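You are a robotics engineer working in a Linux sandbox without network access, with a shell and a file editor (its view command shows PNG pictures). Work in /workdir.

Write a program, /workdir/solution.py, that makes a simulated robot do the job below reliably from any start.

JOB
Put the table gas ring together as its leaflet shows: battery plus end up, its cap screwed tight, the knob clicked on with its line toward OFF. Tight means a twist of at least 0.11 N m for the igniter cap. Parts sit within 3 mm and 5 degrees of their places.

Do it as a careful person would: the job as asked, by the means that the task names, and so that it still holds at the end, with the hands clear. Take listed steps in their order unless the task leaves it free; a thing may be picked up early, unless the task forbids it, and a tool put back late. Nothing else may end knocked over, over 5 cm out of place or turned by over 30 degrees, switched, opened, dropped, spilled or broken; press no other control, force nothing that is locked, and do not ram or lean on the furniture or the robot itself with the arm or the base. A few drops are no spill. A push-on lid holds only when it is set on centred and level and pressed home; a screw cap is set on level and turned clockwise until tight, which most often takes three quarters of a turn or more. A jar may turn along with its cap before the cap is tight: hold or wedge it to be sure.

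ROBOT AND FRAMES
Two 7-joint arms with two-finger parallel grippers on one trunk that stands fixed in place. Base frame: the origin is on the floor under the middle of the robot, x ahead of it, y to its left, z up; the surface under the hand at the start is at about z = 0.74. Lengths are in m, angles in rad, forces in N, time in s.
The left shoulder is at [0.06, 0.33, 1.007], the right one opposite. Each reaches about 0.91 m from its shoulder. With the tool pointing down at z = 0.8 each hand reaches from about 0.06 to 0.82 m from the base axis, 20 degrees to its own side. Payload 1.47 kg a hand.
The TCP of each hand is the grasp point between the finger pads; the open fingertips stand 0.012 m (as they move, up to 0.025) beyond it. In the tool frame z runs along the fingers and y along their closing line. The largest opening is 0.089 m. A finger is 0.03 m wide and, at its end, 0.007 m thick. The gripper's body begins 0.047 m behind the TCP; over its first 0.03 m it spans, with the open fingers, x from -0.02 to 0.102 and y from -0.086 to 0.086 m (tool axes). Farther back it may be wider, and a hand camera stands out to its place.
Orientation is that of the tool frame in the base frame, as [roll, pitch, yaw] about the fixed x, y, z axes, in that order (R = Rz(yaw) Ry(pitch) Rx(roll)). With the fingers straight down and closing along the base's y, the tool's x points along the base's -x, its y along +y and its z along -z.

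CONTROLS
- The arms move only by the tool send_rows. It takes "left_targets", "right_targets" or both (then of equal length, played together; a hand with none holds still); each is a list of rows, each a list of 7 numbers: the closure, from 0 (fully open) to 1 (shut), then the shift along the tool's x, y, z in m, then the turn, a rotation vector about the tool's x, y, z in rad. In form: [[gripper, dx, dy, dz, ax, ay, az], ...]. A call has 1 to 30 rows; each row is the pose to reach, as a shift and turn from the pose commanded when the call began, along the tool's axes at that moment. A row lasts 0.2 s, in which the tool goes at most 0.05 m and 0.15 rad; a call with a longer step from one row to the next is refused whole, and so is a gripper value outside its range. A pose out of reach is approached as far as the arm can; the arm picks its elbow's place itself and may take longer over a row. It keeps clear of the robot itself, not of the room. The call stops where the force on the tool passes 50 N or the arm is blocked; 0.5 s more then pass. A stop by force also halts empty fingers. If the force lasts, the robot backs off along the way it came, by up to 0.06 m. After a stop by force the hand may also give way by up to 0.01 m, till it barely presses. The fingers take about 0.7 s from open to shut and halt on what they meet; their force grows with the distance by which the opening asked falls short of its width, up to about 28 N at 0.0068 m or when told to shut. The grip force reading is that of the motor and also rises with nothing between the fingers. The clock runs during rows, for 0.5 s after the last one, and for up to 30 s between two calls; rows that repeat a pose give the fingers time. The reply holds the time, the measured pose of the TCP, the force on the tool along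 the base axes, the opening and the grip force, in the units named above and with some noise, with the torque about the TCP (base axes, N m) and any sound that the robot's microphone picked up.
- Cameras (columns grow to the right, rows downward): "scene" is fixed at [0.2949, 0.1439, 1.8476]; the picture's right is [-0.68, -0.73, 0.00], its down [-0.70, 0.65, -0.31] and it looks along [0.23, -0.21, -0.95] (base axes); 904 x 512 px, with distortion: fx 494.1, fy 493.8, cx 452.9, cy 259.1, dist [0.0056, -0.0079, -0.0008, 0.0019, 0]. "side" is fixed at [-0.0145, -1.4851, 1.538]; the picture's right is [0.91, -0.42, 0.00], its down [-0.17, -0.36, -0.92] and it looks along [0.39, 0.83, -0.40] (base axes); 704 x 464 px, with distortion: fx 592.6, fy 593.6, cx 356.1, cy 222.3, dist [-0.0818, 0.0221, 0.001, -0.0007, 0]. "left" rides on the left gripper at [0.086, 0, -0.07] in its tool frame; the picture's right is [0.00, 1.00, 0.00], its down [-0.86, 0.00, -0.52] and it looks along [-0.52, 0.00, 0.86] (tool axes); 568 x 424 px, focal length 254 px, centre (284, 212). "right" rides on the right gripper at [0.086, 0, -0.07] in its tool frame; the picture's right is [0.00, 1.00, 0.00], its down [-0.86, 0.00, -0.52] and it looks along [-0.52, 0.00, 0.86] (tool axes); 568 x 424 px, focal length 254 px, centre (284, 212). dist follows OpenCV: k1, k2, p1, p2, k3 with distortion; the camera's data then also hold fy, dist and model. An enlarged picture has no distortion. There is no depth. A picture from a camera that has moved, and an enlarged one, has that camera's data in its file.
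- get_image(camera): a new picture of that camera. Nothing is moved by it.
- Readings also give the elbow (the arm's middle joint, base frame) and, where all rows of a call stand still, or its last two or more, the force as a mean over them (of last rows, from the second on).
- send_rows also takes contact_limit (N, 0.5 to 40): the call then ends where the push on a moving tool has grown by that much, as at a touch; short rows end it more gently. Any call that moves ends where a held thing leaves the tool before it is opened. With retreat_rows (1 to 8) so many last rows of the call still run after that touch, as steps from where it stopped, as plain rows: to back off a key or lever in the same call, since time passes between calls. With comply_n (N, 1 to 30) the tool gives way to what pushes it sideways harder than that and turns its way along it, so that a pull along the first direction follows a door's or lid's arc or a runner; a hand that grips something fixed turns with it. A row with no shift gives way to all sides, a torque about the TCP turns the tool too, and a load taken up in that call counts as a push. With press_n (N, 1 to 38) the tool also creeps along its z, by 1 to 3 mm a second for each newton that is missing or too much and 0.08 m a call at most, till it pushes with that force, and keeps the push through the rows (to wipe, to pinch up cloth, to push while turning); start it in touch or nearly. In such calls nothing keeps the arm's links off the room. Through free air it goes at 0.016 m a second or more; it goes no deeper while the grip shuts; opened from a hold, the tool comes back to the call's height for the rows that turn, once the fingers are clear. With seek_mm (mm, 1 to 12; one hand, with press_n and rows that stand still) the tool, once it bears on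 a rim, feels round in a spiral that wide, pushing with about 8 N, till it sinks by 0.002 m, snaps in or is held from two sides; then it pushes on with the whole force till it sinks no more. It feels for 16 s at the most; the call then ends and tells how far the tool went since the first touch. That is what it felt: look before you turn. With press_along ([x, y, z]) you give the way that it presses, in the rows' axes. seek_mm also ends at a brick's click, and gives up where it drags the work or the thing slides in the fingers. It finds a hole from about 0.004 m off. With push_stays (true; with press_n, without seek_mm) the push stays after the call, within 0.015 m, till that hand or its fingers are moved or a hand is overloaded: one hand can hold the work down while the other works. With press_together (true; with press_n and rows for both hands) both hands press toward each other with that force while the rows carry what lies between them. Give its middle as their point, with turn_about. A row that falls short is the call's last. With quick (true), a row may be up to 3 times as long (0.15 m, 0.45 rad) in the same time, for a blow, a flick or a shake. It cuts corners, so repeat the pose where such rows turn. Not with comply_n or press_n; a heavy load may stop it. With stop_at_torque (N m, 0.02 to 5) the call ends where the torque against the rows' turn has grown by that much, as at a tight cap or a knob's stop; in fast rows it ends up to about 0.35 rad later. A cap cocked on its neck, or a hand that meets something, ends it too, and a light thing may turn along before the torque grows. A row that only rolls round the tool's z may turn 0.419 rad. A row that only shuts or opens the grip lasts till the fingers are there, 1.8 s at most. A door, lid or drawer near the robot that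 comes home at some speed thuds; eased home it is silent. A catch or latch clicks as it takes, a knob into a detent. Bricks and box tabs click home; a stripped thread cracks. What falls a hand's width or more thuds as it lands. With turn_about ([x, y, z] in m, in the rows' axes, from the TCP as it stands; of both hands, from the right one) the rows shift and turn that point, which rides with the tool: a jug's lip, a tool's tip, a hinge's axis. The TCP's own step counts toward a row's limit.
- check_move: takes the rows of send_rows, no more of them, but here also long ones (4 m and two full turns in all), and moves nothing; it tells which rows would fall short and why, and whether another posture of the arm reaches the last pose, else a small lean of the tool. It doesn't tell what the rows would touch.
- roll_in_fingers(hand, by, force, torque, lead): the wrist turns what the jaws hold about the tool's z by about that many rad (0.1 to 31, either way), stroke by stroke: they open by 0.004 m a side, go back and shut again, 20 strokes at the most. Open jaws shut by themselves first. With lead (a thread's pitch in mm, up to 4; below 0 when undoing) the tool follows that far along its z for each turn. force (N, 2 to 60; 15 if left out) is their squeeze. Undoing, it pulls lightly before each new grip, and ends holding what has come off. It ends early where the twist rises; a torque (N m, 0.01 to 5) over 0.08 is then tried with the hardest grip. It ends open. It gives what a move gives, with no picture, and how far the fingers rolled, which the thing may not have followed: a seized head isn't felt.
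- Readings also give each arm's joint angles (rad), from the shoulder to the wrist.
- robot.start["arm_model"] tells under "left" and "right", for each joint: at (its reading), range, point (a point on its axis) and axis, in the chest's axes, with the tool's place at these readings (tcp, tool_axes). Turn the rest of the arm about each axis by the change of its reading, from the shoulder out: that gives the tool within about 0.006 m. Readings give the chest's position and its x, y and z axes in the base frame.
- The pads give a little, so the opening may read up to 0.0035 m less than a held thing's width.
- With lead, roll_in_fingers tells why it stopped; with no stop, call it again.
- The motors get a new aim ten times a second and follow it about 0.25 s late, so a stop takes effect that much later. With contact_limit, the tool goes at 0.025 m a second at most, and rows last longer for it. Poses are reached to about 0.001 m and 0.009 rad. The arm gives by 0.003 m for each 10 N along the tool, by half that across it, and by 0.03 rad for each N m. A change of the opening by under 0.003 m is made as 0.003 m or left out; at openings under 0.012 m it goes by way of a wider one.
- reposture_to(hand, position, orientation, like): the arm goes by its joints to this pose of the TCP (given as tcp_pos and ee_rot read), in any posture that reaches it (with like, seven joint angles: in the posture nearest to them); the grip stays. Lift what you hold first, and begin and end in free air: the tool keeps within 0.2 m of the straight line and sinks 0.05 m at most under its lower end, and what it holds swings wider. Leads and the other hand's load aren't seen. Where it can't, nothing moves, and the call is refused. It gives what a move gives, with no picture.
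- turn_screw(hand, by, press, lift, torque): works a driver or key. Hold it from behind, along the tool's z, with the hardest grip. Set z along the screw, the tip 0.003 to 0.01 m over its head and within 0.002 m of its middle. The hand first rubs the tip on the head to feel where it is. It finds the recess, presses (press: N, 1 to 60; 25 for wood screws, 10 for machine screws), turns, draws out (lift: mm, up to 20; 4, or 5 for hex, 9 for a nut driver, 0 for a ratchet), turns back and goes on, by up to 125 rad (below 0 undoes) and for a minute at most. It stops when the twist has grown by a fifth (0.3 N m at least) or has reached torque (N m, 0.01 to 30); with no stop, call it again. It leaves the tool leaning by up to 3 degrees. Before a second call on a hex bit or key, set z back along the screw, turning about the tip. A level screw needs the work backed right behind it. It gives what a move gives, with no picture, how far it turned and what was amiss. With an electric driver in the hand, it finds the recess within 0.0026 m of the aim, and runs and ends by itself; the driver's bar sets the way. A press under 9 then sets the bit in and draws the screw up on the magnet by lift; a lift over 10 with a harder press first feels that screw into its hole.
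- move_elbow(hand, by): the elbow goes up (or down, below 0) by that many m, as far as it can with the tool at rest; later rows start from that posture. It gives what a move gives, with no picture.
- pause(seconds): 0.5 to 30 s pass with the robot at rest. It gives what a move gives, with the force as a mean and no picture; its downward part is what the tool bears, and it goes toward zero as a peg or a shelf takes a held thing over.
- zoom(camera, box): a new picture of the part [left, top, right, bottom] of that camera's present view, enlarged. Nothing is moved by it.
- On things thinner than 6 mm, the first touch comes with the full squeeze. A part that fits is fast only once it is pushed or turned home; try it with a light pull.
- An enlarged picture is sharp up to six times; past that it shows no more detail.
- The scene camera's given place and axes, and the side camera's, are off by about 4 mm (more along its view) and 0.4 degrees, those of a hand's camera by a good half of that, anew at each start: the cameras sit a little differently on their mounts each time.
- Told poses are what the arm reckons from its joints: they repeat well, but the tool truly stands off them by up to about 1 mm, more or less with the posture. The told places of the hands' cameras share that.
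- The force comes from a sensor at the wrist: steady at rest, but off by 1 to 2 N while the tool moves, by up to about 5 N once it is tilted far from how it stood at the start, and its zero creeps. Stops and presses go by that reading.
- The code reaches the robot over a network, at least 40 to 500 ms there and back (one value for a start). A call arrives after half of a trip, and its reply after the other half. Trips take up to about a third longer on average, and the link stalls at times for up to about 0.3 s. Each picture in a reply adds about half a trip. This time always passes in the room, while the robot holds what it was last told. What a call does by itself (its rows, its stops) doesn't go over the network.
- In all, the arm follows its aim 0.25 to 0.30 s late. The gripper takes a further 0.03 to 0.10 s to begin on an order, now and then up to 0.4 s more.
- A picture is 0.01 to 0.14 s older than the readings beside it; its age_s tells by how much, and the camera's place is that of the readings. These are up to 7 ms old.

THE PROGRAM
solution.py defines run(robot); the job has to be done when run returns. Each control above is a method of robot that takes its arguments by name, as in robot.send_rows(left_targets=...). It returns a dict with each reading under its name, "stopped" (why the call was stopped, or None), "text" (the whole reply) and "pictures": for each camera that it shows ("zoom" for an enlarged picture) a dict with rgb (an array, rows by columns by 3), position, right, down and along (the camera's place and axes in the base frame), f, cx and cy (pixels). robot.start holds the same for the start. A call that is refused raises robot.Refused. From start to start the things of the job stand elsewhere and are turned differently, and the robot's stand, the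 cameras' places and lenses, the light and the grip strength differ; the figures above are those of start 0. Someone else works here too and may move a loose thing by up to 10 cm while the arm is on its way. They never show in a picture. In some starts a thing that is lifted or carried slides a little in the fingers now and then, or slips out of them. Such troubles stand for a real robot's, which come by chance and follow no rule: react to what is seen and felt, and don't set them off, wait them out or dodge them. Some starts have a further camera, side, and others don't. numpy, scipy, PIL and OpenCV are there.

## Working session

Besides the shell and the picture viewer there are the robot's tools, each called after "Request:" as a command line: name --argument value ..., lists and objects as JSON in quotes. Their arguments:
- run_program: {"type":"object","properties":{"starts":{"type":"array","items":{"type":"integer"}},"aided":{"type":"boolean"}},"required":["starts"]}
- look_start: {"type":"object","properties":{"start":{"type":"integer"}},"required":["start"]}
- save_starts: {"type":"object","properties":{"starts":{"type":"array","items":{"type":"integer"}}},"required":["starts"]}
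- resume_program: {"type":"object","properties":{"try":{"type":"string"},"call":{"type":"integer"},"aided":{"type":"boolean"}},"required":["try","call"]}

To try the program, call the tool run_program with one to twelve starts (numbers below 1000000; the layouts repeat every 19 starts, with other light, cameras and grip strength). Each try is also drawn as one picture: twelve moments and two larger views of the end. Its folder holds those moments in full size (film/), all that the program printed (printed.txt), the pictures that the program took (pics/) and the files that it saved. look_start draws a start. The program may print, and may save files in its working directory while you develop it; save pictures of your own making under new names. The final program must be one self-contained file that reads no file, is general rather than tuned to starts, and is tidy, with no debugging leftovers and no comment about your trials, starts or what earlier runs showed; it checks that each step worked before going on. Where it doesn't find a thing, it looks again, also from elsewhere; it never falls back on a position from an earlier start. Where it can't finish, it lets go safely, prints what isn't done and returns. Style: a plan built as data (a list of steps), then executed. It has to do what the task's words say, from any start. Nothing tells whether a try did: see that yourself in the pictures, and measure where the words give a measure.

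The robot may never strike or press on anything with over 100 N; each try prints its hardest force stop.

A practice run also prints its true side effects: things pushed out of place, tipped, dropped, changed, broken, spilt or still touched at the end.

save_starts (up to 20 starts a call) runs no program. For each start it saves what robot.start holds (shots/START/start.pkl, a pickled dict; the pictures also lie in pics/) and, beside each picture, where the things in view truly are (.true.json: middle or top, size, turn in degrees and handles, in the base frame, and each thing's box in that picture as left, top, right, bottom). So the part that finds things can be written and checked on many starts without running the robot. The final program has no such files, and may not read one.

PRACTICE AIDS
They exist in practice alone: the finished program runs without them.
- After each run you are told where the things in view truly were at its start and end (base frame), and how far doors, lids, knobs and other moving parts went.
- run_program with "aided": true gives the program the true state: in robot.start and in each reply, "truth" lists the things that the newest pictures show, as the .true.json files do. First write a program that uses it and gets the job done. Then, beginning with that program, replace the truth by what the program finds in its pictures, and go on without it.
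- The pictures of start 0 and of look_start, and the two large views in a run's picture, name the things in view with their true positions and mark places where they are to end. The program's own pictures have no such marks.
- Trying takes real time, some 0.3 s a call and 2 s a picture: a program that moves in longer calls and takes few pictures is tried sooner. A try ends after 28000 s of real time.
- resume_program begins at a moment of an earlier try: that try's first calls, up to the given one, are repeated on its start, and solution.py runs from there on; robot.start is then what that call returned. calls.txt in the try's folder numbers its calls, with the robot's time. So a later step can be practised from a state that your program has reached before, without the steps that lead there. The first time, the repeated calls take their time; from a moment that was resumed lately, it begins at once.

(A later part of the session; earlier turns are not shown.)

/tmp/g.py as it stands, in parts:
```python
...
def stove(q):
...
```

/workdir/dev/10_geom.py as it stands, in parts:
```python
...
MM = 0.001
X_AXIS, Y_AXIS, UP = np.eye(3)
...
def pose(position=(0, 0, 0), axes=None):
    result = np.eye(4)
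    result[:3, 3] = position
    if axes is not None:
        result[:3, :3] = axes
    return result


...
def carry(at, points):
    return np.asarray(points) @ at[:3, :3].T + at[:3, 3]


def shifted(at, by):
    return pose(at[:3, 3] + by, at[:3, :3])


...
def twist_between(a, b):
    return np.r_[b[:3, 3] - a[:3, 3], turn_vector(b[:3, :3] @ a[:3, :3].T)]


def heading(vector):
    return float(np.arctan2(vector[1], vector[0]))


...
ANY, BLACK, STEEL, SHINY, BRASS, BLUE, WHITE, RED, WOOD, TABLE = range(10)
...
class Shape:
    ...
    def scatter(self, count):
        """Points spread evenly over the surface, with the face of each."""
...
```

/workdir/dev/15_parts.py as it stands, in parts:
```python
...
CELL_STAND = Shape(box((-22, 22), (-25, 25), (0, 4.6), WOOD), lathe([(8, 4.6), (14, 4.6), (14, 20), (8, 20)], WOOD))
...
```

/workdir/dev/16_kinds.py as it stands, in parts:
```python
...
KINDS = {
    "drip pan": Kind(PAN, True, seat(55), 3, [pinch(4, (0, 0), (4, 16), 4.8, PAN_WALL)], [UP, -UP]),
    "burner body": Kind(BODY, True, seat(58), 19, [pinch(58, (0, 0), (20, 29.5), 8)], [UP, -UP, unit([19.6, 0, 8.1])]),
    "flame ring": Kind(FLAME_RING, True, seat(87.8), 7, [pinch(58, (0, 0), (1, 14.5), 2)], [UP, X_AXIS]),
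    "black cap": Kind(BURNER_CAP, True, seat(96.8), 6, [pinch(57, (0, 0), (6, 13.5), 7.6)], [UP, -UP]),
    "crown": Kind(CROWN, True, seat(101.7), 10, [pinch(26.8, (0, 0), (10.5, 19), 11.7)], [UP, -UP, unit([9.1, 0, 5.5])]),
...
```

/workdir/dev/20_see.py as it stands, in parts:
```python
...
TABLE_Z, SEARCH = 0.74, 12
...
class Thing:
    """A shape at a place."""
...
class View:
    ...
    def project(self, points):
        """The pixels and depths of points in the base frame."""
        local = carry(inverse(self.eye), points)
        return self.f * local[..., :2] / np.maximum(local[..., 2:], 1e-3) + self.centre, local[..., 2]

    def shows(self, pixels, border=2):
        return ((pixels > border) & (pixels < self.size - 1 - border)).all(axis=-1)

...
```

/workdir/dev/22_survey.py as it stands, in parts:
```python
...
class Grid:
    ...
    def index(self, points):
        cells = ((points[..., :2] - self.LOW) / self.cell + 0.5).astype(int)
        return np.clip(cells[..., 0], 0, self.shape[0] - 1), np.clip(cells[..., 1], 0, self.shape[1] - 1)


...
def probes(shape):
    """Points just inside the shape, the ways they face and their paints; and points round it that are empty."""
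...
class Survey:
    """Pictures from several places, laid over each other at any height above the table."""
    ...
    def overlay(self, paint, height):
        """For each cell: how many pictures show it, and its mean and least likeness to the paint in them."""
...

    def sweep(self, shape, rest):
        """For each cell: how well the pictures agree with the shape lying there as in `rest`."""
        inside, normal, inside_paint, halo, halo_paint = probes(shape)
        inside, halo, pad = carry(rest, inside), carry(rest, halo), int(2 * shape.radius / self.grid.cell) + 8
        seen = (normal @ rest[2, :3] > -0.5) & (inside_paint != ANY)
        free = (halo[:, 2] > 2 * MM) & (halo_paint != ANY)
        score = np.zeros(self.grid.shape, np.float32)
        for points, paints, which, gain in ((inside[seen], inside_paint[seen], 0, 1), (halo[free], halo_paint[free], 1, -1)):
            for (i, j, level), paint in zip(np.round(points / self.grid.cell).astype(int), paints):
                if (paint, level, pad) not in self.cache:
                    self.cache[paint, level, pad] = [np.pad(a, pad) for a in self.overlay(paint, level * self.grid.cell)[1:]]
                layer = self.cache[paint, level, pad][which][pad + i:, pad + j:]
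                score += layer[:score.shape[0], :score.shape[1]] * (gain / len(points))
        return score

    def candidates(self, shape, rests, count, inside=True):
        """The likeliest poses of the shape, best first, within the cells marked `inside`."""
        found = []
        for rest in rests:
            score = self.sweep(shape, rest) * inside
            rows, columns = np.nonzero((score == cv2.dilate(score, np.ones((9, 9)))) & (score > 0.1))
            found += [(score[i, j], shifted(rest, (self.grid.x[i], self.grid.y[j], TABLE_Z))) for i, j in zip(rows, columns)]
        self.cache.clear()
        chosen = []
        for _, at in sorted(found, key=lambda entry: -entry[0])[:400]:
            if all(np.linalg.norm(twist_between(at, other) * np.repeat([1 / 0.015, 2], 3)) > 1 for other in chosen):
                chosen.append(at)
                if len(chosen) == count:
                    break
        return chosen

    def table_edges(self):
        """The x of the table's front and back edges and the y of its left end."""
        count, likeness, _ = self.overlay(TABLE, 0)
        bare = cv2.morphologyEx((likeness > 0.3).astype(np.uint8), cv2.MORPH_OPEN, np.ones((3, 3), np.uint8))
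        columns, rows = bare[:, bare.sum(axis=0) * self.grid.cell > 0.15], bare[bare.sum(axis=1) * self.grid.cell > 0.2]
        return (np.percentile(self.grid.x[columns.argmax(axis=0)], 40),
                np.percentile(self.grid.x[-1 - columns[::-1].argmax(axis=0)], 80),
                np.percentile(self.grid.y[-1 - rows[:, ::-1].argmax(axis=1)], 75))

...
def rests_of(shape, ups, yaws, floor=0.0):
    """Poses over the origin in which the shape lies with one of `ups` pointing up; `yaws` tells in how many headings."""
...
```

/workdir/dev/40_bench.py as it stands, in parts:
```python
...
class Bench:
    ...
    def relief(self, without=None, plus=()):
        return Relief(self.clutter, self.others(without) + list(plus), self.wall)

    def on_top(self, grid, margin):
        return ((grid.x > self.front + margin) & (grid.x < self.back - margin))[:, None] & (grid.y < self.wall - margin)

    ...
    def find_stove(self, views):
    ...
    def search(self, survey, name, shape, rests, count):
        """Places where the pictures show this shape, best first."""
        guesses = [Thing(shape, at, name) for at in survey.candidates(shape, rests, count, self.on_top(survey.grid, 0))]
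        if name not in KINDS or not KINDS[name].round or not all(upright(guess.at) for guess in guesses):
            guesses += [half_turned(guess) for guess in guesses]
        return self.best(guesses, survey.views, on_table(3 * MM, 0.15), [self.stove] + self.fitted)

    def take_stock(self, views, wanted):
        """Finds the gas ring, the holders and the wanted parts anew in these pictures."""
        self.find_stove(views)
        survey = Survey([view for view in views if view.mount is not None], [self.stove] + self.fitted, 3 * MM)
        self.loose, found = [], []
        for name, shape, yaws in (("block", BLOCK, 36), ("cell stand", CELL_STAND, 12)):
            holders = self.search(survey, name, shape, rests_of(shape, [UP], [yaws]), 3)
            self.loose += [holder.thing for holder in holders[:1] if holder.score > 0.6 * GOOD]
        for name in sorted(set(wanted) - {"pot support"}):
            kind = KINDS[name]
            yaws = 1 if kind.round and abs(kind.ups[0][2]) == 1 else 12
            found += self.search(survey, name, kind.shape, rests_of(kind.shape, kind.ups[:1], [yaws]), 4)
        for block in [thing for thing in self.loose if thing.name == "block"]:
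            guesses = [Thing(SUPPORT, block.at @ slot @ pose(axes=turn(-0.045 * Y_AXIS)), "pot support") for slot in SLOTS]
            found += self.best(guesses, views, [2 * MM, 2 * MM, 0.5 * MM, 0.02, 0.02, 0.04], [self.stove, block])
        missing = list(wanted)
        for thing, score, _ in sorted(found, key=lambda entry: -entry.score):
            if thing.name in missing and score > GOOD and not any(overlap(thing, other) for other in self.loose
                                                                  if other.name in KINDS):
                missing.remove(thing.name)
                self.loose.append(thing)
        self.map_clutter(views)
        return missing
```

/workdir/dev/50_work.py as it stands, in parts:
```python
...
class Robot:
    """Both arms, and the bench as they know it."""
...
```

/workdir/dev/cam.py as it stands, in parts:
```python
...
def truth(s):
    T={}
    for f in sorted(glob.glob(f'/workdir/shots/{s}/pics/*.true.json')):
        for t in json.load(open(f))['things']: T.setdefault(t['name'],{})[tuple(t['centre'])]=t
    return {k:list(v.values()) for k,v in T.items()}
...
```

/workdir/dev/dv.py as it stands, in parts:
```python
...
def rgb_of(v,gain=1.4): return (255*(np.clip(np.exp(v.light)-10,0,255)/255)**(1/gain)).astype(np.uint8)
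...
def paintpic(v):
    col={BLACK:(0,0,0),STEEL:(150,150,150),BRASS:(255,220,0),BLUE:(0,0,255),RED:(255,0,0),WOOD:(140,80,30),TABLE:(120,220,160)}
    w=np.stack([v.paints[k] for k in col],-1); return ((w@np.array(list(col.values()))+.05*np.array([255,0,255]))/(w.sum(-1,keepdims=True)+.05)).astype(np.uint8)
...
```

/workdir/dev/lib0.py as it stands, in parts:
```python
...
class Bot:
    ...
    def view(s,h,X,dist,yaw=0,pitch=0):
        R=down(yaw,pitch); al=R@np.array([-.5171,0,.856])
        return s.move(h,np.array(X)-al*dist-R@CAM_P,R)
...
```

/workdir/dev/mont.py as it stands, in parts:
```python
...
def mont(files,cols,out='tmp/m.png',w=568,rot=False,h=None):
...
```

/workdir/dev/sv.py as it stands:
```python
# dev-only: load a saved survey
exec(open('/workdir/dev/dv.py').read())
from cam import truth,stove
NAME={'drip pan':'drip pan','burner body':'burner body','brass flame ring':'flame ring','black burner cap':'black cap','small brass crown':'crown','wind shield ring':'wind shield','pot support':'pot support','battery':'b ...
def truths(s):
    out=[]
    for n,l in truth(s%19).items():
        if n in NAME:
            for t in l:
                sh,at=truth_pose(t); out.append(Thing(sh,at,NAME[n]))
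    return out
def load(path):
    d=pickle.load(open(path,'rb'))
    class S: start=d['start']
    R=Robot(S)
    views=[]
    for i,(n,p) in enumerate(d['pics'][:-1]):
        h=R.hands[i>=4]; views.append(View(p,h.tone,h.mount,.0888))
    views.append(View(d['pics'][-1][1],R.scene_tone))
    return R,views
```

```bash
cd /workdir && cat > tmp/a.py <<'E'
exec(open('dev/sv.py').read())
ims=[]
for s,name in ((0,'black cap'),(11,'drip pan'),(11,'igniter cap')):
    R,views=load(f'runs/008_start{s}/survey.pkl'); T=truths(s); B=R.bench
    B.find_stove(views)
    survey = Survey([view for view in views if view.mount is not None], [B.stove], 3 * MM)
    kind=KINDS[name]
    t=[x for x in T if x.name==name][0]
    sc=np.max([survey.sweep(kind.shape,r) for r in rests_of(kind.shape,kind.ups[:1],[12 if 'ign' in name else 1])],0)
    i=survey.grid.index(t.middle); print(sc[i],sc.max())
    im=np.dstack([np.clip(sc*300,0,255).astype(np.uint8)]*3); cv2.circle(im,(int(i[1]),int(i[0])),12,(255,0,0))
    ims+=[im[::-1,::-1].copy(),paintpic(views[4 if s==0 else 0]),rgb_of(views[4 if s==0 else 0])]
mont(ims,3,w=568,h=424)
E
python3 tmp/a.py
```

```text
0.2615282 0.4509958
0.083117306 0.33662847
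0.13733585 0.3958773
```

View /workdir/tmp/m.png

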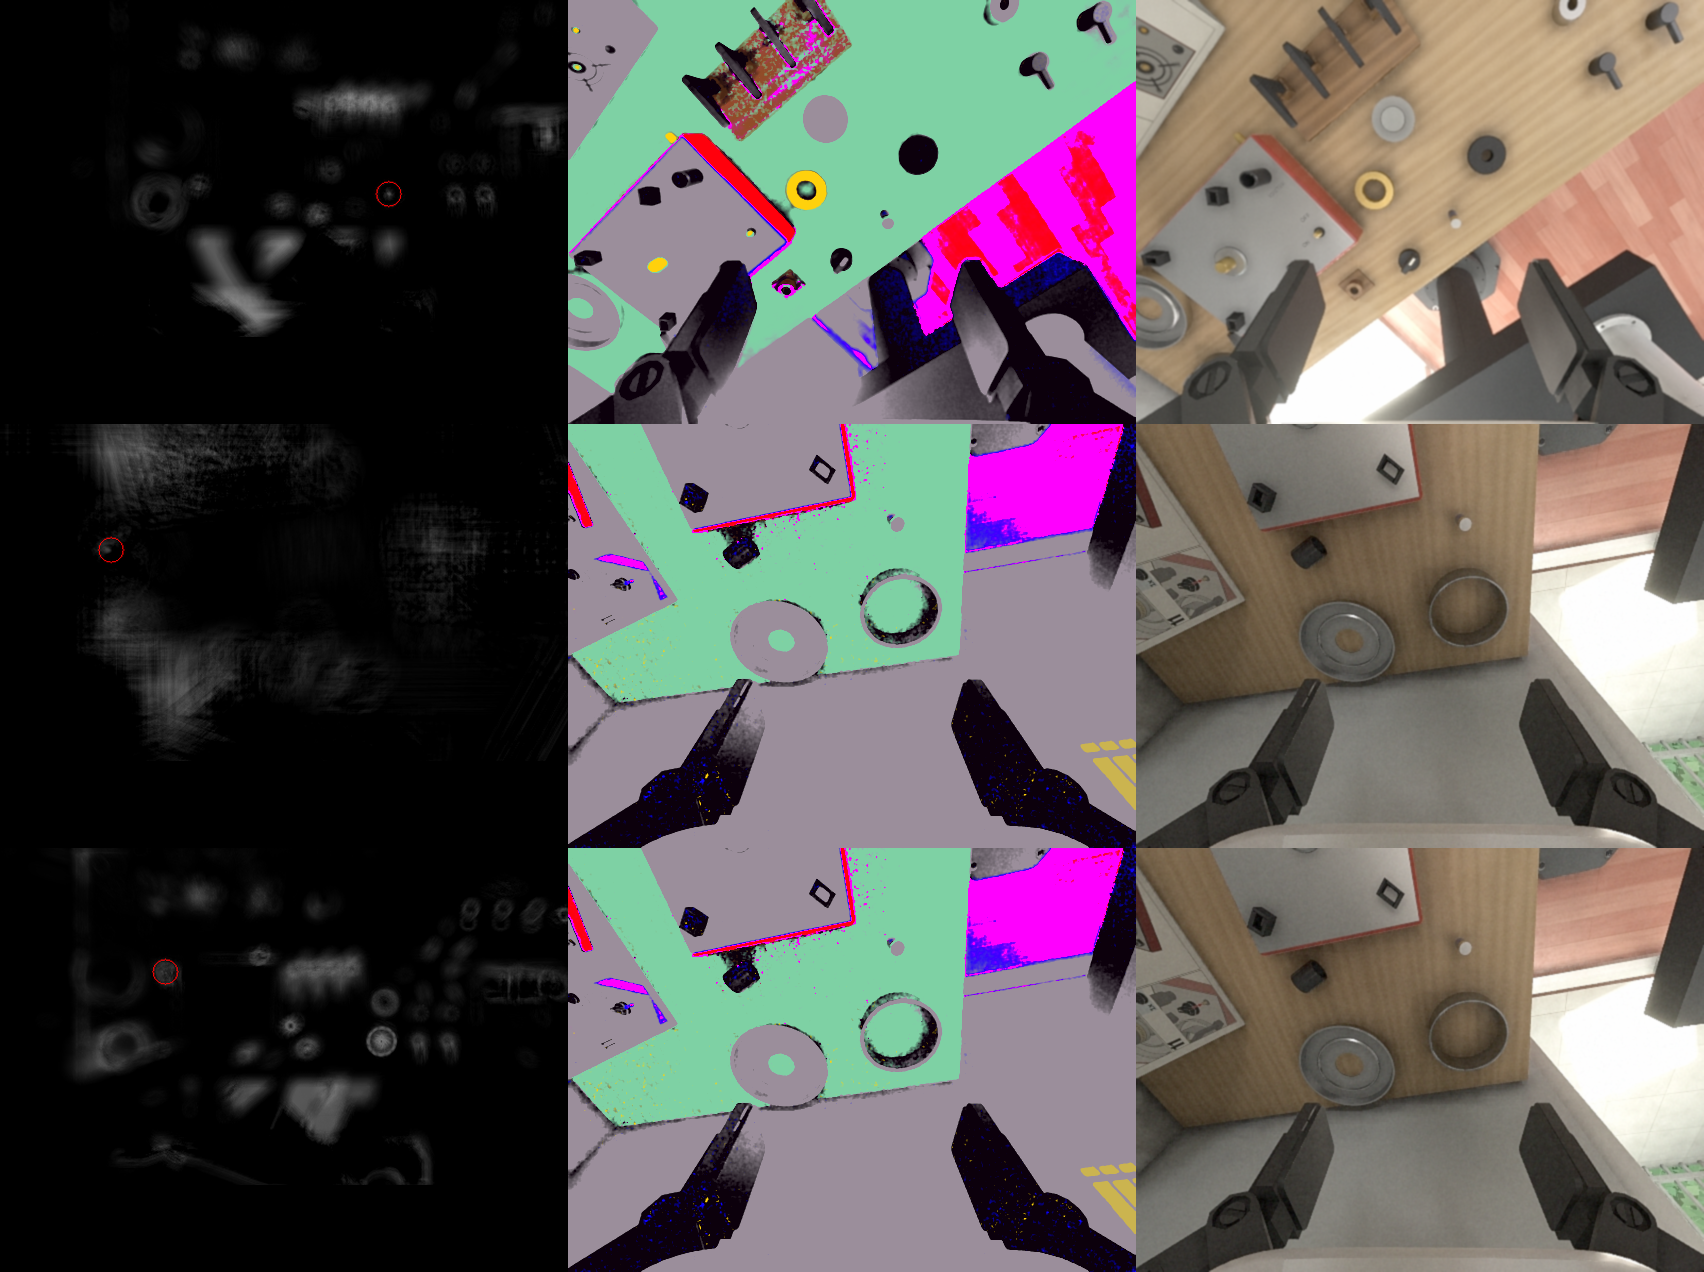

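```bash
cd /workdir && cat > tmp/a.py <<'E'
exec(open('dev/sv.py').read())
def sweep2(self, shape, rest, mode):
    inside, normal, inside_paint, halo, halo_paint = probes(shape)
    inside, halo, pad = carry(rest, inside), carry(rest, halo), int(2 * shape.radius / self.grid.cell) + 8
    seen = (normal @ rest[2, :3] > -0.5) & (inside_paint != ANY)
    dense=carry(rest,shape.scatter(3000)[0])
    free = (halo_paint != ANY) & (cKDTree(dense[:,:2]).query(halo[:,:2])[0]>4*MM)
    halo[:,2]=np.maximum(halo[:,2],0)
    parts=[]
    for points, paints in ((inside[seen], inside_paint[seen]), (halo[free], halo_paint[free])):
        score = np.zeros((3,)+self.grid.shape, np.float32)
        for (i, j, level), paint in zip(np.round(points / self.grid.cell).astype(int), paints):
            if (paint, level, pad) not in self.cache:
                c,m,l=self.overlay(paint, level * self.grid.cell)
                self.cache[paint, level, pad] = np.array([np.pad(a, pad) for a in (m,m*m,l)])
            score += self.cache[paint, level, pad][:,pad + i:, pad + j:][:,:score.shape[1], :score.shape[2]] / len(points)
        parts.append(score)
    a,b=parts
    return [a[0]-b[2],a[0]-b[0],a[1]-b[2],a[1]-b[1],a[2]-b[2],a[1]*(1-b[1]),a[1]*(1-b[2])]
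res={}
for s in (0,2,4,11,13,16):
    R,views=load(f'runs/008_start{s}/survey.pkl'); T=truths(s); B=R.bench
    B.find_stove(views)
    survey = Survey([view for view in views if view.mount is not None], [B.stove], 3 * MM)
    for name in sorted(set(KINDS)-{'pot support'}):
        kind=KINDS[name]; yaws = 1 if kind.round and abs(kind.ups[0][2]) == 1 else 12
        t=[x for x in T if x.name==name]
        if not t: continue
        S=np.max([sweep2(survey,kind.shape,r,0) for r in rests_of(kind.shape,kind.ups[:1],[yaws])],0)*B.on_top(survey.grid,0); survey.cache.clear()
        i=survey.grid.index(t[0].middle); rk=[]
        for sc in S:
            pk=(sc==cv2.dilate(sc,np.ones((9,9))))&(sc>.05); v=sc[i[0]-2:i[0]+3,i[1]-2:i[1]+3].max()
            rk.append(int((sc[pk]>v).sum()))
        res.setdefault(name,[]).append(rk)
for n,r in res.items(): print(n,np.array(r).T.tolist())
E
python3 tmp/a.py
```

```text
battery [[0, 0, 0, 0, 0, 0], [0, 0, 0, 0, 0, 1], [0, 0, 0, 0, 0, 0], [0, 0, 0, 1, 0, 1], [7, 5535, 7782, 12262, 8979, 8422], [0, 0, 0, 0, 0, 1], [0, 0, 0, 0, 0, 1]]
black cap [[0, 0, 0, 3, 0, 0], [0, 0, 0, 0, 0, 0], [0, 0, 0, 1, 0, 0], [0, 0, 0, 0, 0, 0], [0, 0, 0, 1, 0, 0], [0, 0, 0, 0, 0, 0], [0, 0, 0, 0, 0, 0]]
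burner body [[0, 0, 0, 0, 0, 0], [0, 0, 0, 0, 0, 0], [0, 0, 0, 0, 0, 0], [0, 0, 0, 0, 0, 0], [0, 0, 0, 0, 0, 0], [0, 0, 0, 0, 0, 0], [0, 0, 0, 0, 0, 0]]
crown [[0, 0, 0, 0, 0, 0], [0, 0, 0, 0, 0, 0], [0, 0, 0, 0, 0, 0], [0, 0, 0, 0, 0, 0], [0, 0, 0, 0, 0, 0], [0, 0, 0, 0, 0, 0], [0, 0, 0, 0, 0, 0]]
drip pan [[0, 0, 0, 1, 0, 0], [0, 0, 0, 1, 0, 0], [0, 0, 0, 1, 0, 0], [0, 0, 0, 1, 0, 0], [0, 0, 0, 1, 0, 0], [0, 0, 0, 1, 0, 0], [0, 0, 0, 1, 0, 0]]
flame ring [[0, 0, 0, 0, 0, 0], [0, 0, 0, 0, 0, 0], [0, 0, 0, 0, 0, 0], [0, 0, 0, 0, 0, 0], [0, 0, 0, 0, 0, 0], [0, 0, 0, 0, 0, 0], [0, 0, 0, 0, 0, 0]]
igniter cap [[0, 0, 0, 2, 1, 0], [0, 0, 0, 0, 3, 0], [2, 0, 2, 0, 2, 2], [0, 0, 1, 0, 2, 0], [1, 1, 1, 1, 1, 13], [1, 0, 1, 1, 2, 4], [2, 0, 2, 1, 2, 4]]
knob [[0, 0, 0, 0, 0, 0], [0, 0, 0, 0, 0, 0], [0, 0, 0, 0, 0, 1], [0, 0, 0, 0, 0, 0], [1, 1, 15, 0, 1, 0], [0, 0, 0, 0, 0, 0], [0, 0, 0, 0, 0, 1]]
wind shield [[0, 0, 0, 0, 0, 0], [0, 0, 0, 0, 0, 0], [0, 0, 0, 0, 0, 0], [0, 0, 0, 0, 0, 0], [0, 0, 0, 0, 0, 0], [0, 0, 0, 0, 0, 0], [0, 0, 0, 0, 0, 0]]
```

```bash
cd /workdir && python3 - <<'E'
s=open('dev/22_survey.py').read()
a=s.index('    def sweep(self'); b=s.index('    def table_edges')
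s=s[:a]+'''    def sweep(self, shape, rest):
        """For each cell: how well the pictures agree with the shape lying there as in `rest`."""
        inside, normal, inside_paint, halo, halo_paint = probes(shape)
        inside, halo, pad = carry(rest, inside), carry(rest, halo), int(2 * shape.radius / self.grid.cell) + 8
        seen = (normal @ rest[2, :3] > -0.5) & (inside_paint != ANY)
        beside = (cKDTree(carry(rest, shape.scatter(3000)[0])[:, :2]).query(halo[:, :2])[0] > 4 * MM) & (halo_paint != ANY)
        halo[:, 2] = np.maximum(halo[:, 2], 0)
        score = np.zeros(self.grid.shape, np.float32)
        for points, paints, gain in ((inside[seen], inside_paint[seen], 1), (halo[beside], halo_paint[beside], -1)):
            for (i, j, level), paint in zip(np.round(points / self.grid.cell).astype(int), paints):
                if (paint, level, pad) not in self.cache:
                    self.cache[paint, level, pad] = np.pad(self.overlay(paint, level * self.grid.cell)[1], pad)
                score += self.cache[paint, level, pad][pad + i:, pad + j:][:score.shape[0], :score.shape[1]] * (gain / len(points))
        return score

    def candidates(self, shape, rests, count, inside=True):
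        """The likeliest poses of the shape, best first and three to a place at most, within the cells marked `inside`."""
        found = []
        for rest in rests:
            score = self.sweep(shape, rest) * inside
            rows, columns = np.nonzero((score == cv2.dilate(score, np.ones((9, 9)))) & (score > 0.05))
            found += [(score[i, j], shifted(rest, (self.grid.x[i], self.grid.y[j], TABLE_Z))) for i, j in zip(rows, columns)]
        self.cache.clear()
        chosen = []
        for _, at in sorted(found, key=lambda entry: -entry[0])[:400]:
            turns = [np.linalg.norm(twist_between(at, other)[3:]) for other in chosen
                     if np.linalg.norm(carry(at, shape.middle) - carry(other, shape.middle)) < 0.02]
            if len(turns) < 3 and min(turns, default=1) > 0.6:
                chosen.append(at)
                if len(chosen) == count:
                    break
        return chosen

'''+s[b:]
open('dev/22_survey.py','w').write(s)
s=open('dev/40_bench.py').read()
s=s.replace("found += self.search(survey, name, kind.shape, rests_of(kind.shape, kind.ups[:1], [yaws]), 4)","found += self.search(survey, name, kind.shape, rests_of(kind.shape, kind.ups[:1], [yaws]), 4 if yaws == 1 else 12)")
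open('dev/40_bench.py','w').write(s)
E
cat > tmp/a.py <<'E'
exec(open('dev/sv.py').read())
ims=[]
for s in (0,2,4,11,13,16):
    R,views=load(f'runs/008_start{s}/survey.pkl'); T=truths(s); B=R.bench; t0=time.time()
    miss=B.take_stock(views,list(KINDS)+['pot support']*3)
    print(s,miss,round(time.time()-t0,1),round(B.front-stove(s)[0],3),round(B.wall-stove(s)[1],3))
    out=[]
    for th in B.things:
        t=sorted([x for x in T if x.name==th.name],key=lambda x:np.linalg.norm(x.middle-th.middle))
        if t:
            d=(th.middle-t[0].middle)*1000; a=np.degrees(np.arccos(np.clip(th.at[:3,2 if 'ign' in th.name else 0]@t[0].at[:3,2 if 'ign' in th.name else 0],-1,1)))
            out.append(f"{th.name[:9]} {d[0]:.1f},{d[1]:.1f},{d[2]:.1f}"+(f" {a:.0f}d" if th.name not in KINDS or not KINDS[th.name].round or 'ign' in th.name else ''))
    print('   ','; '.join(out))
    h=B.relief().maps[2]-TABLE_Z; im=cv2.applyColorMap(np.clip(np.sqrt(h/.28)*255,0,255).astype(np.uint8),cv2.COLORMAP_TURBO)[...,::-1].copy(); im[B.clutter==0]//=2
    ims.append(im[::-1,::-1].copy())
mont(ims,2,w=800)
E
python3 tmp/a.py; python3 - <<'E'
exec(open('/workdir/dev/sv.py').read())
for s in range(19):
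    class S: start=pickle.load(open(f'/workdir/shots/{s}/start.pkl','rb'))
    R=Robot(S); print(s,((R.bench.stove.at[:2,3]-stove(s)[:2]-[-.011,.03])*1000).round(1),round(np.degrees(heading(R.bench.stove.at[:,0])),1),end=' | ')
E
```

```text
0 ['pot support', 'pot support', 'pot support', 'pot support'] 9.3 -0.259 0.412
    gas ring -0.2,-0.4,-0.1 0d; flame rin -0.3,-0.5,-0.5; black cap -0.4,-0.8,-0.2; knob -0.8,-0.4,-0.2 1d; igniter c 0.4,-0.7,-0.1 0d; drip pan 0.3,-0.7,-0.0; crown -0.9,0.2,0.0; burner bo -0.2,-0.7,-0.2; battery -0.2,-0.4,-0.0; wind shie 0.9,-0.3,-0.4
2 [] 9.5 -0.251 0.412
    cell stan 272.4,-157.5,0.1 87d; flame rin 0.1,0.2,-0.1; black cap 0.3,0.7,-0.4; knob -0.1,0.2,-0.2 1d; crown -0.1,0.0,-0.2; burner bo -0.2,0.4,-0.0; igniter c 0.7,0.0,-0.2 0d; drip pan 0.3,0.4,-0.1; battery 0.1,-0.4,-0.0; pot suppo 0.5,-0.6,-1.5 1d; wind shie 0.6,0.9,-0.1; pot suppo -0.2,-0.4,-1.0 1d; pot suppo -0.4,-0.6,-1.7 1d; pot suppo 0.3,-0.1,-1.5 1d
4 [] 9.6 -0.255 0.418
    gas ring 0.3,0.6,-1.8 0d; block 0.7,-0.7,-1.1 0d; flame rin 0.0,-1.5,-0.5; black cap 0.4,-1.1,-1.1; igniter c -0.3,0.5,-0.1 2d; knob -0.4,-0.9,-0.4 1d; drip pan -0.2,1.2,-0.6; crown -0.6,-1.4,-0.7; burner bo -0.0,-0.1,-1.0; pot suppo 0.1,-0.5,-2.2 0d; battery -0.8,0.6,-0.2; wind shie 0.3,0.2,-1.3; pot suppo 0.9,-0.4,-3.6 0d; pot suppo -0.2,-0.5,-3.1 1d; pot suppo -0.1,-0.4,-3.5 1d
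11 [] 9.2 -0.259 0.42
    block -1.0,2.9,-0.3 0d; flame rin -0.8,0.6,0.2; igniter c -2.6,1.5,0.0 1d; black cap -0.6,0.1,-0.4; crown -0.5,1.8,-0.0; knob -0.2,0.5,-0.2 2d; drip pan -1.8,3.5,0.1; battery -1.3,1.3,0.0; burner bo -0.4,1.9,-0.5; wind shie -1.5,1.2,0.1; pot suppo -0.5,1.8,-1.9 1d; pot suppo 0.0,1.9,-1.8 1d; pot suppo 0.5,1.9,-1.5 2d; pot suppo 0.2,1.1,-0.8 1d
13 [] 9.5 -0.259 0.408
    gas ring -0.3,0.1,0.0 0d; block -0.7,0.1,-0.4 0d; cell stan 0.3,0.8,-0.1 1d; black cap -0.3,1.2,-0.5; knob -0.6,-0.3,0.3 0d; drip pan 0.6,0.4,-0.3; igniter c -0.9,-1.2,0.1 1d; flame rin -0.0,0.9,0.3; burner bo -0.2,-0.2,0.1; crown 0.3,1.6,-0.2; wind shie -0.5,-1.3,-0.3; battery -0.5,0.5,0.3; pot suppo -0.8,0.6,-1.5 0d; pot suppo -1.1,0.8,-0.7 1d; pot suppo -1.3,0.6,-0.6 1d; pot suppo -1.2,0.3,-0.6 1d
16 [] 9.6 -0.259 0.418
    gas ring -1.3,-0.6,-0.6 0d; flame rin -1.4,0.1,-1.2; crown -0.4,-0.4,-0.3; knob -1.0,-0.1,-0.4 4d; igniter c 0.1,-1.1,-0.2 1d; black cap -0.3,0.1,-0.8; burner bo -1.7,0.0,-0.4; pot suppo -2.0,-0.5,-1.9 1d; pot suppo -0.8,0.2,-2.6 0d; drip pan -2.7,-0.7,-0.8; battery 0.3,-0.7,0.0; pot suppo -2.5,-0.8,-1.9 1d; wind shie -1.8,-0.8,-0.8; pot suppo -1.4,-0.3,-2.1 1d
0 [-1.8 -0.6] 0.2 | 1 [-1.  -0.7] -0.2 | 2 [-0.2  0.4] -0.0 | 3 [0.4 0.1] 0.5 | 4 [-0.5  0.9] -0.1 | 5 [-2.2  0.8] 0.2 | 6 [-0.4  1.3] -0.0 | 7 [-1.6  0.1] 0.1 | 8 [-1.7 -0.4] 0.1 | 9 [-1.1 -0.4] -0.0 | 10 [ 0.1 -0. ] -0.1 | 11 [0.2 2.7] 0.2 | 12 [-1.9  0.5] -0.0 | 13 [-1.2  0. ] 0.0 | 14 [1.7 1. ] 0.0 | 15 [-2.5 -0. ] 0.0 | 16 [-4.2  0.8] 0.1 | 17 [-1.3  0.9] 0.2 | 18 [-3.2  0.5] 0.2 | 
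```

View /workdir/tmp/m.png

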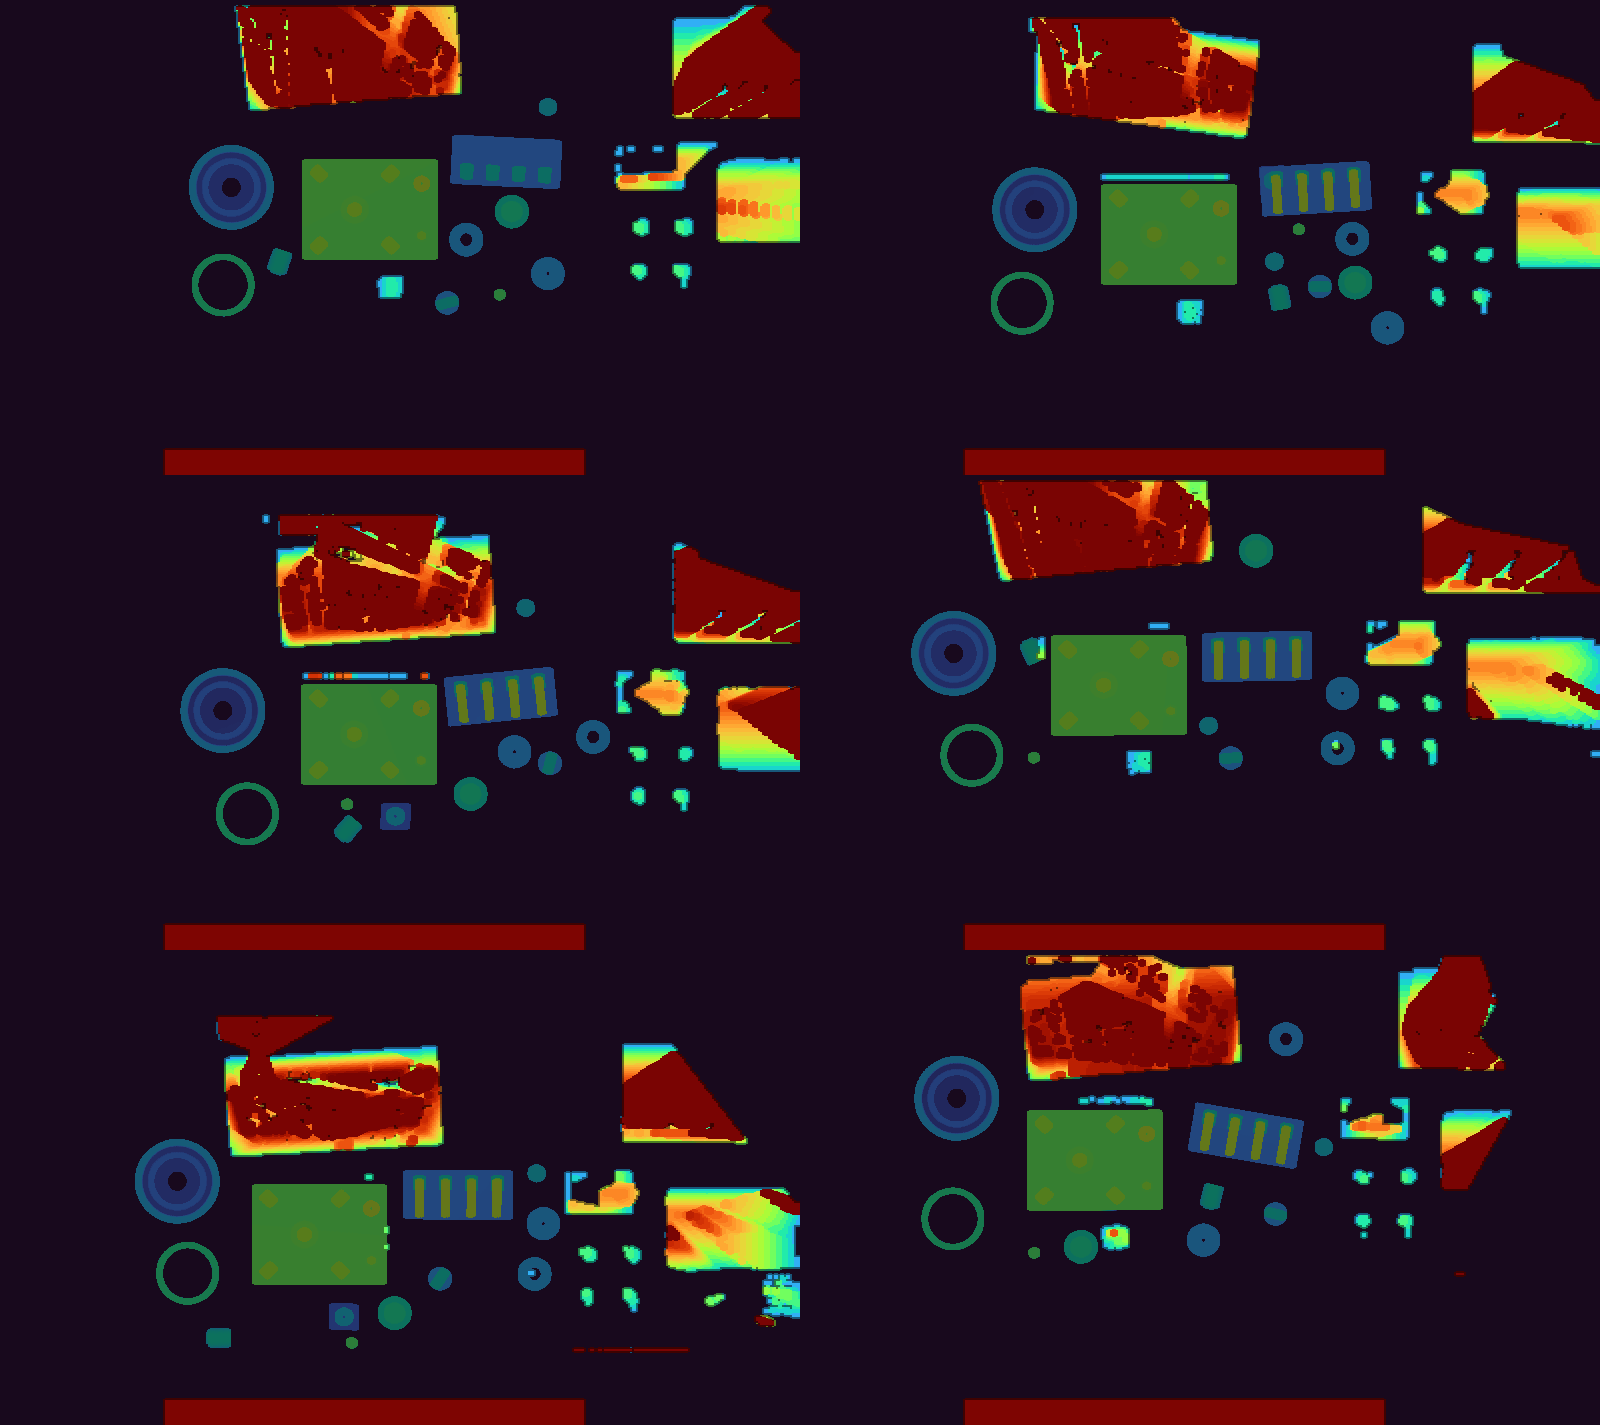

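```bash
cd /workdir && python3 - <<'E'
exec(open('dev/sv.py').read())
for s in (0,13,16):
    S=stove(s)
    for n,l in truth(s).items():
        if n not in NAME:
            for t in l: print(s,n,(np.array(t['centre'])-S*[1,1,0]).round(3),t.get('size'),t.get('yaw'))
ims=[]
for s in (0,2,11,16):
    R,views=load(f'runs/008_start{s}/survey.pkl'); B=R.bench; B.find_stove(views)
    survey = Survey([view for view in views if view.mount is not None], [B.stove], 3 * MM)
    S=stove(s); g=Thing(CELL_STAND,pose((S[0]-.16,S[1]-.06,.74)))
    f=B.search(survey,'cell stand',CELL_STAND,rests_of(CELL_STAND,[UP],[12]),12)
    print(s,[(round(m.score,2),(m.thing.middle-S)[:2].round(3).tolist()) for m in f[:4]])
    P=np.array([S[0]-.165,S[1]-.06,.745])
    for v in views[:-1]:
        u=v.project(P)[0]
        if v.shows(u,45) and len(ims)<8*([0,2,11,16].index(s)+1):
            x,y=u.astype(int); ims+=[rgb_of(v)[y-40:y+40,x-40:x+40].copy(),paintpic(v)[y-40:y+40,x-40:x+40].copy()]
mont(ims,8,w=200)
E
```

```text
0 pump head [-0.155 -0.545  0.751] [0.025, 0.052, 0.023] -90.0
16 pump head [-0.155 -0.63   0.751] [0.025, 0.052, 0.023] -90.0
0 [(0.3, [0.065, -0.192]), (0.3, [0.064, -0.192]), (0.24, [0.092, -0.193]), (0.23, [0.092, -0.193])]
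2 [(0.28, [-0.175, -0.049]), (0.28, [-0.175, -0.049]), (0.28, [0.096, -0.207]), (0.28, [-0.175, -0.05])]
11 [(0.21, [0.064, -0.192]), (0.21, [0.064, -0.192]), (0.19, [-0.176, -0.051]), (0.19, [-0.176, -0.051])]
16 [(0.31, [-0.175, -0.051]), (0.31, [-0.175, -0.051]), (0.31, [-0.176, -0.051]), (0.28, [-0.177, -0.054])]
```

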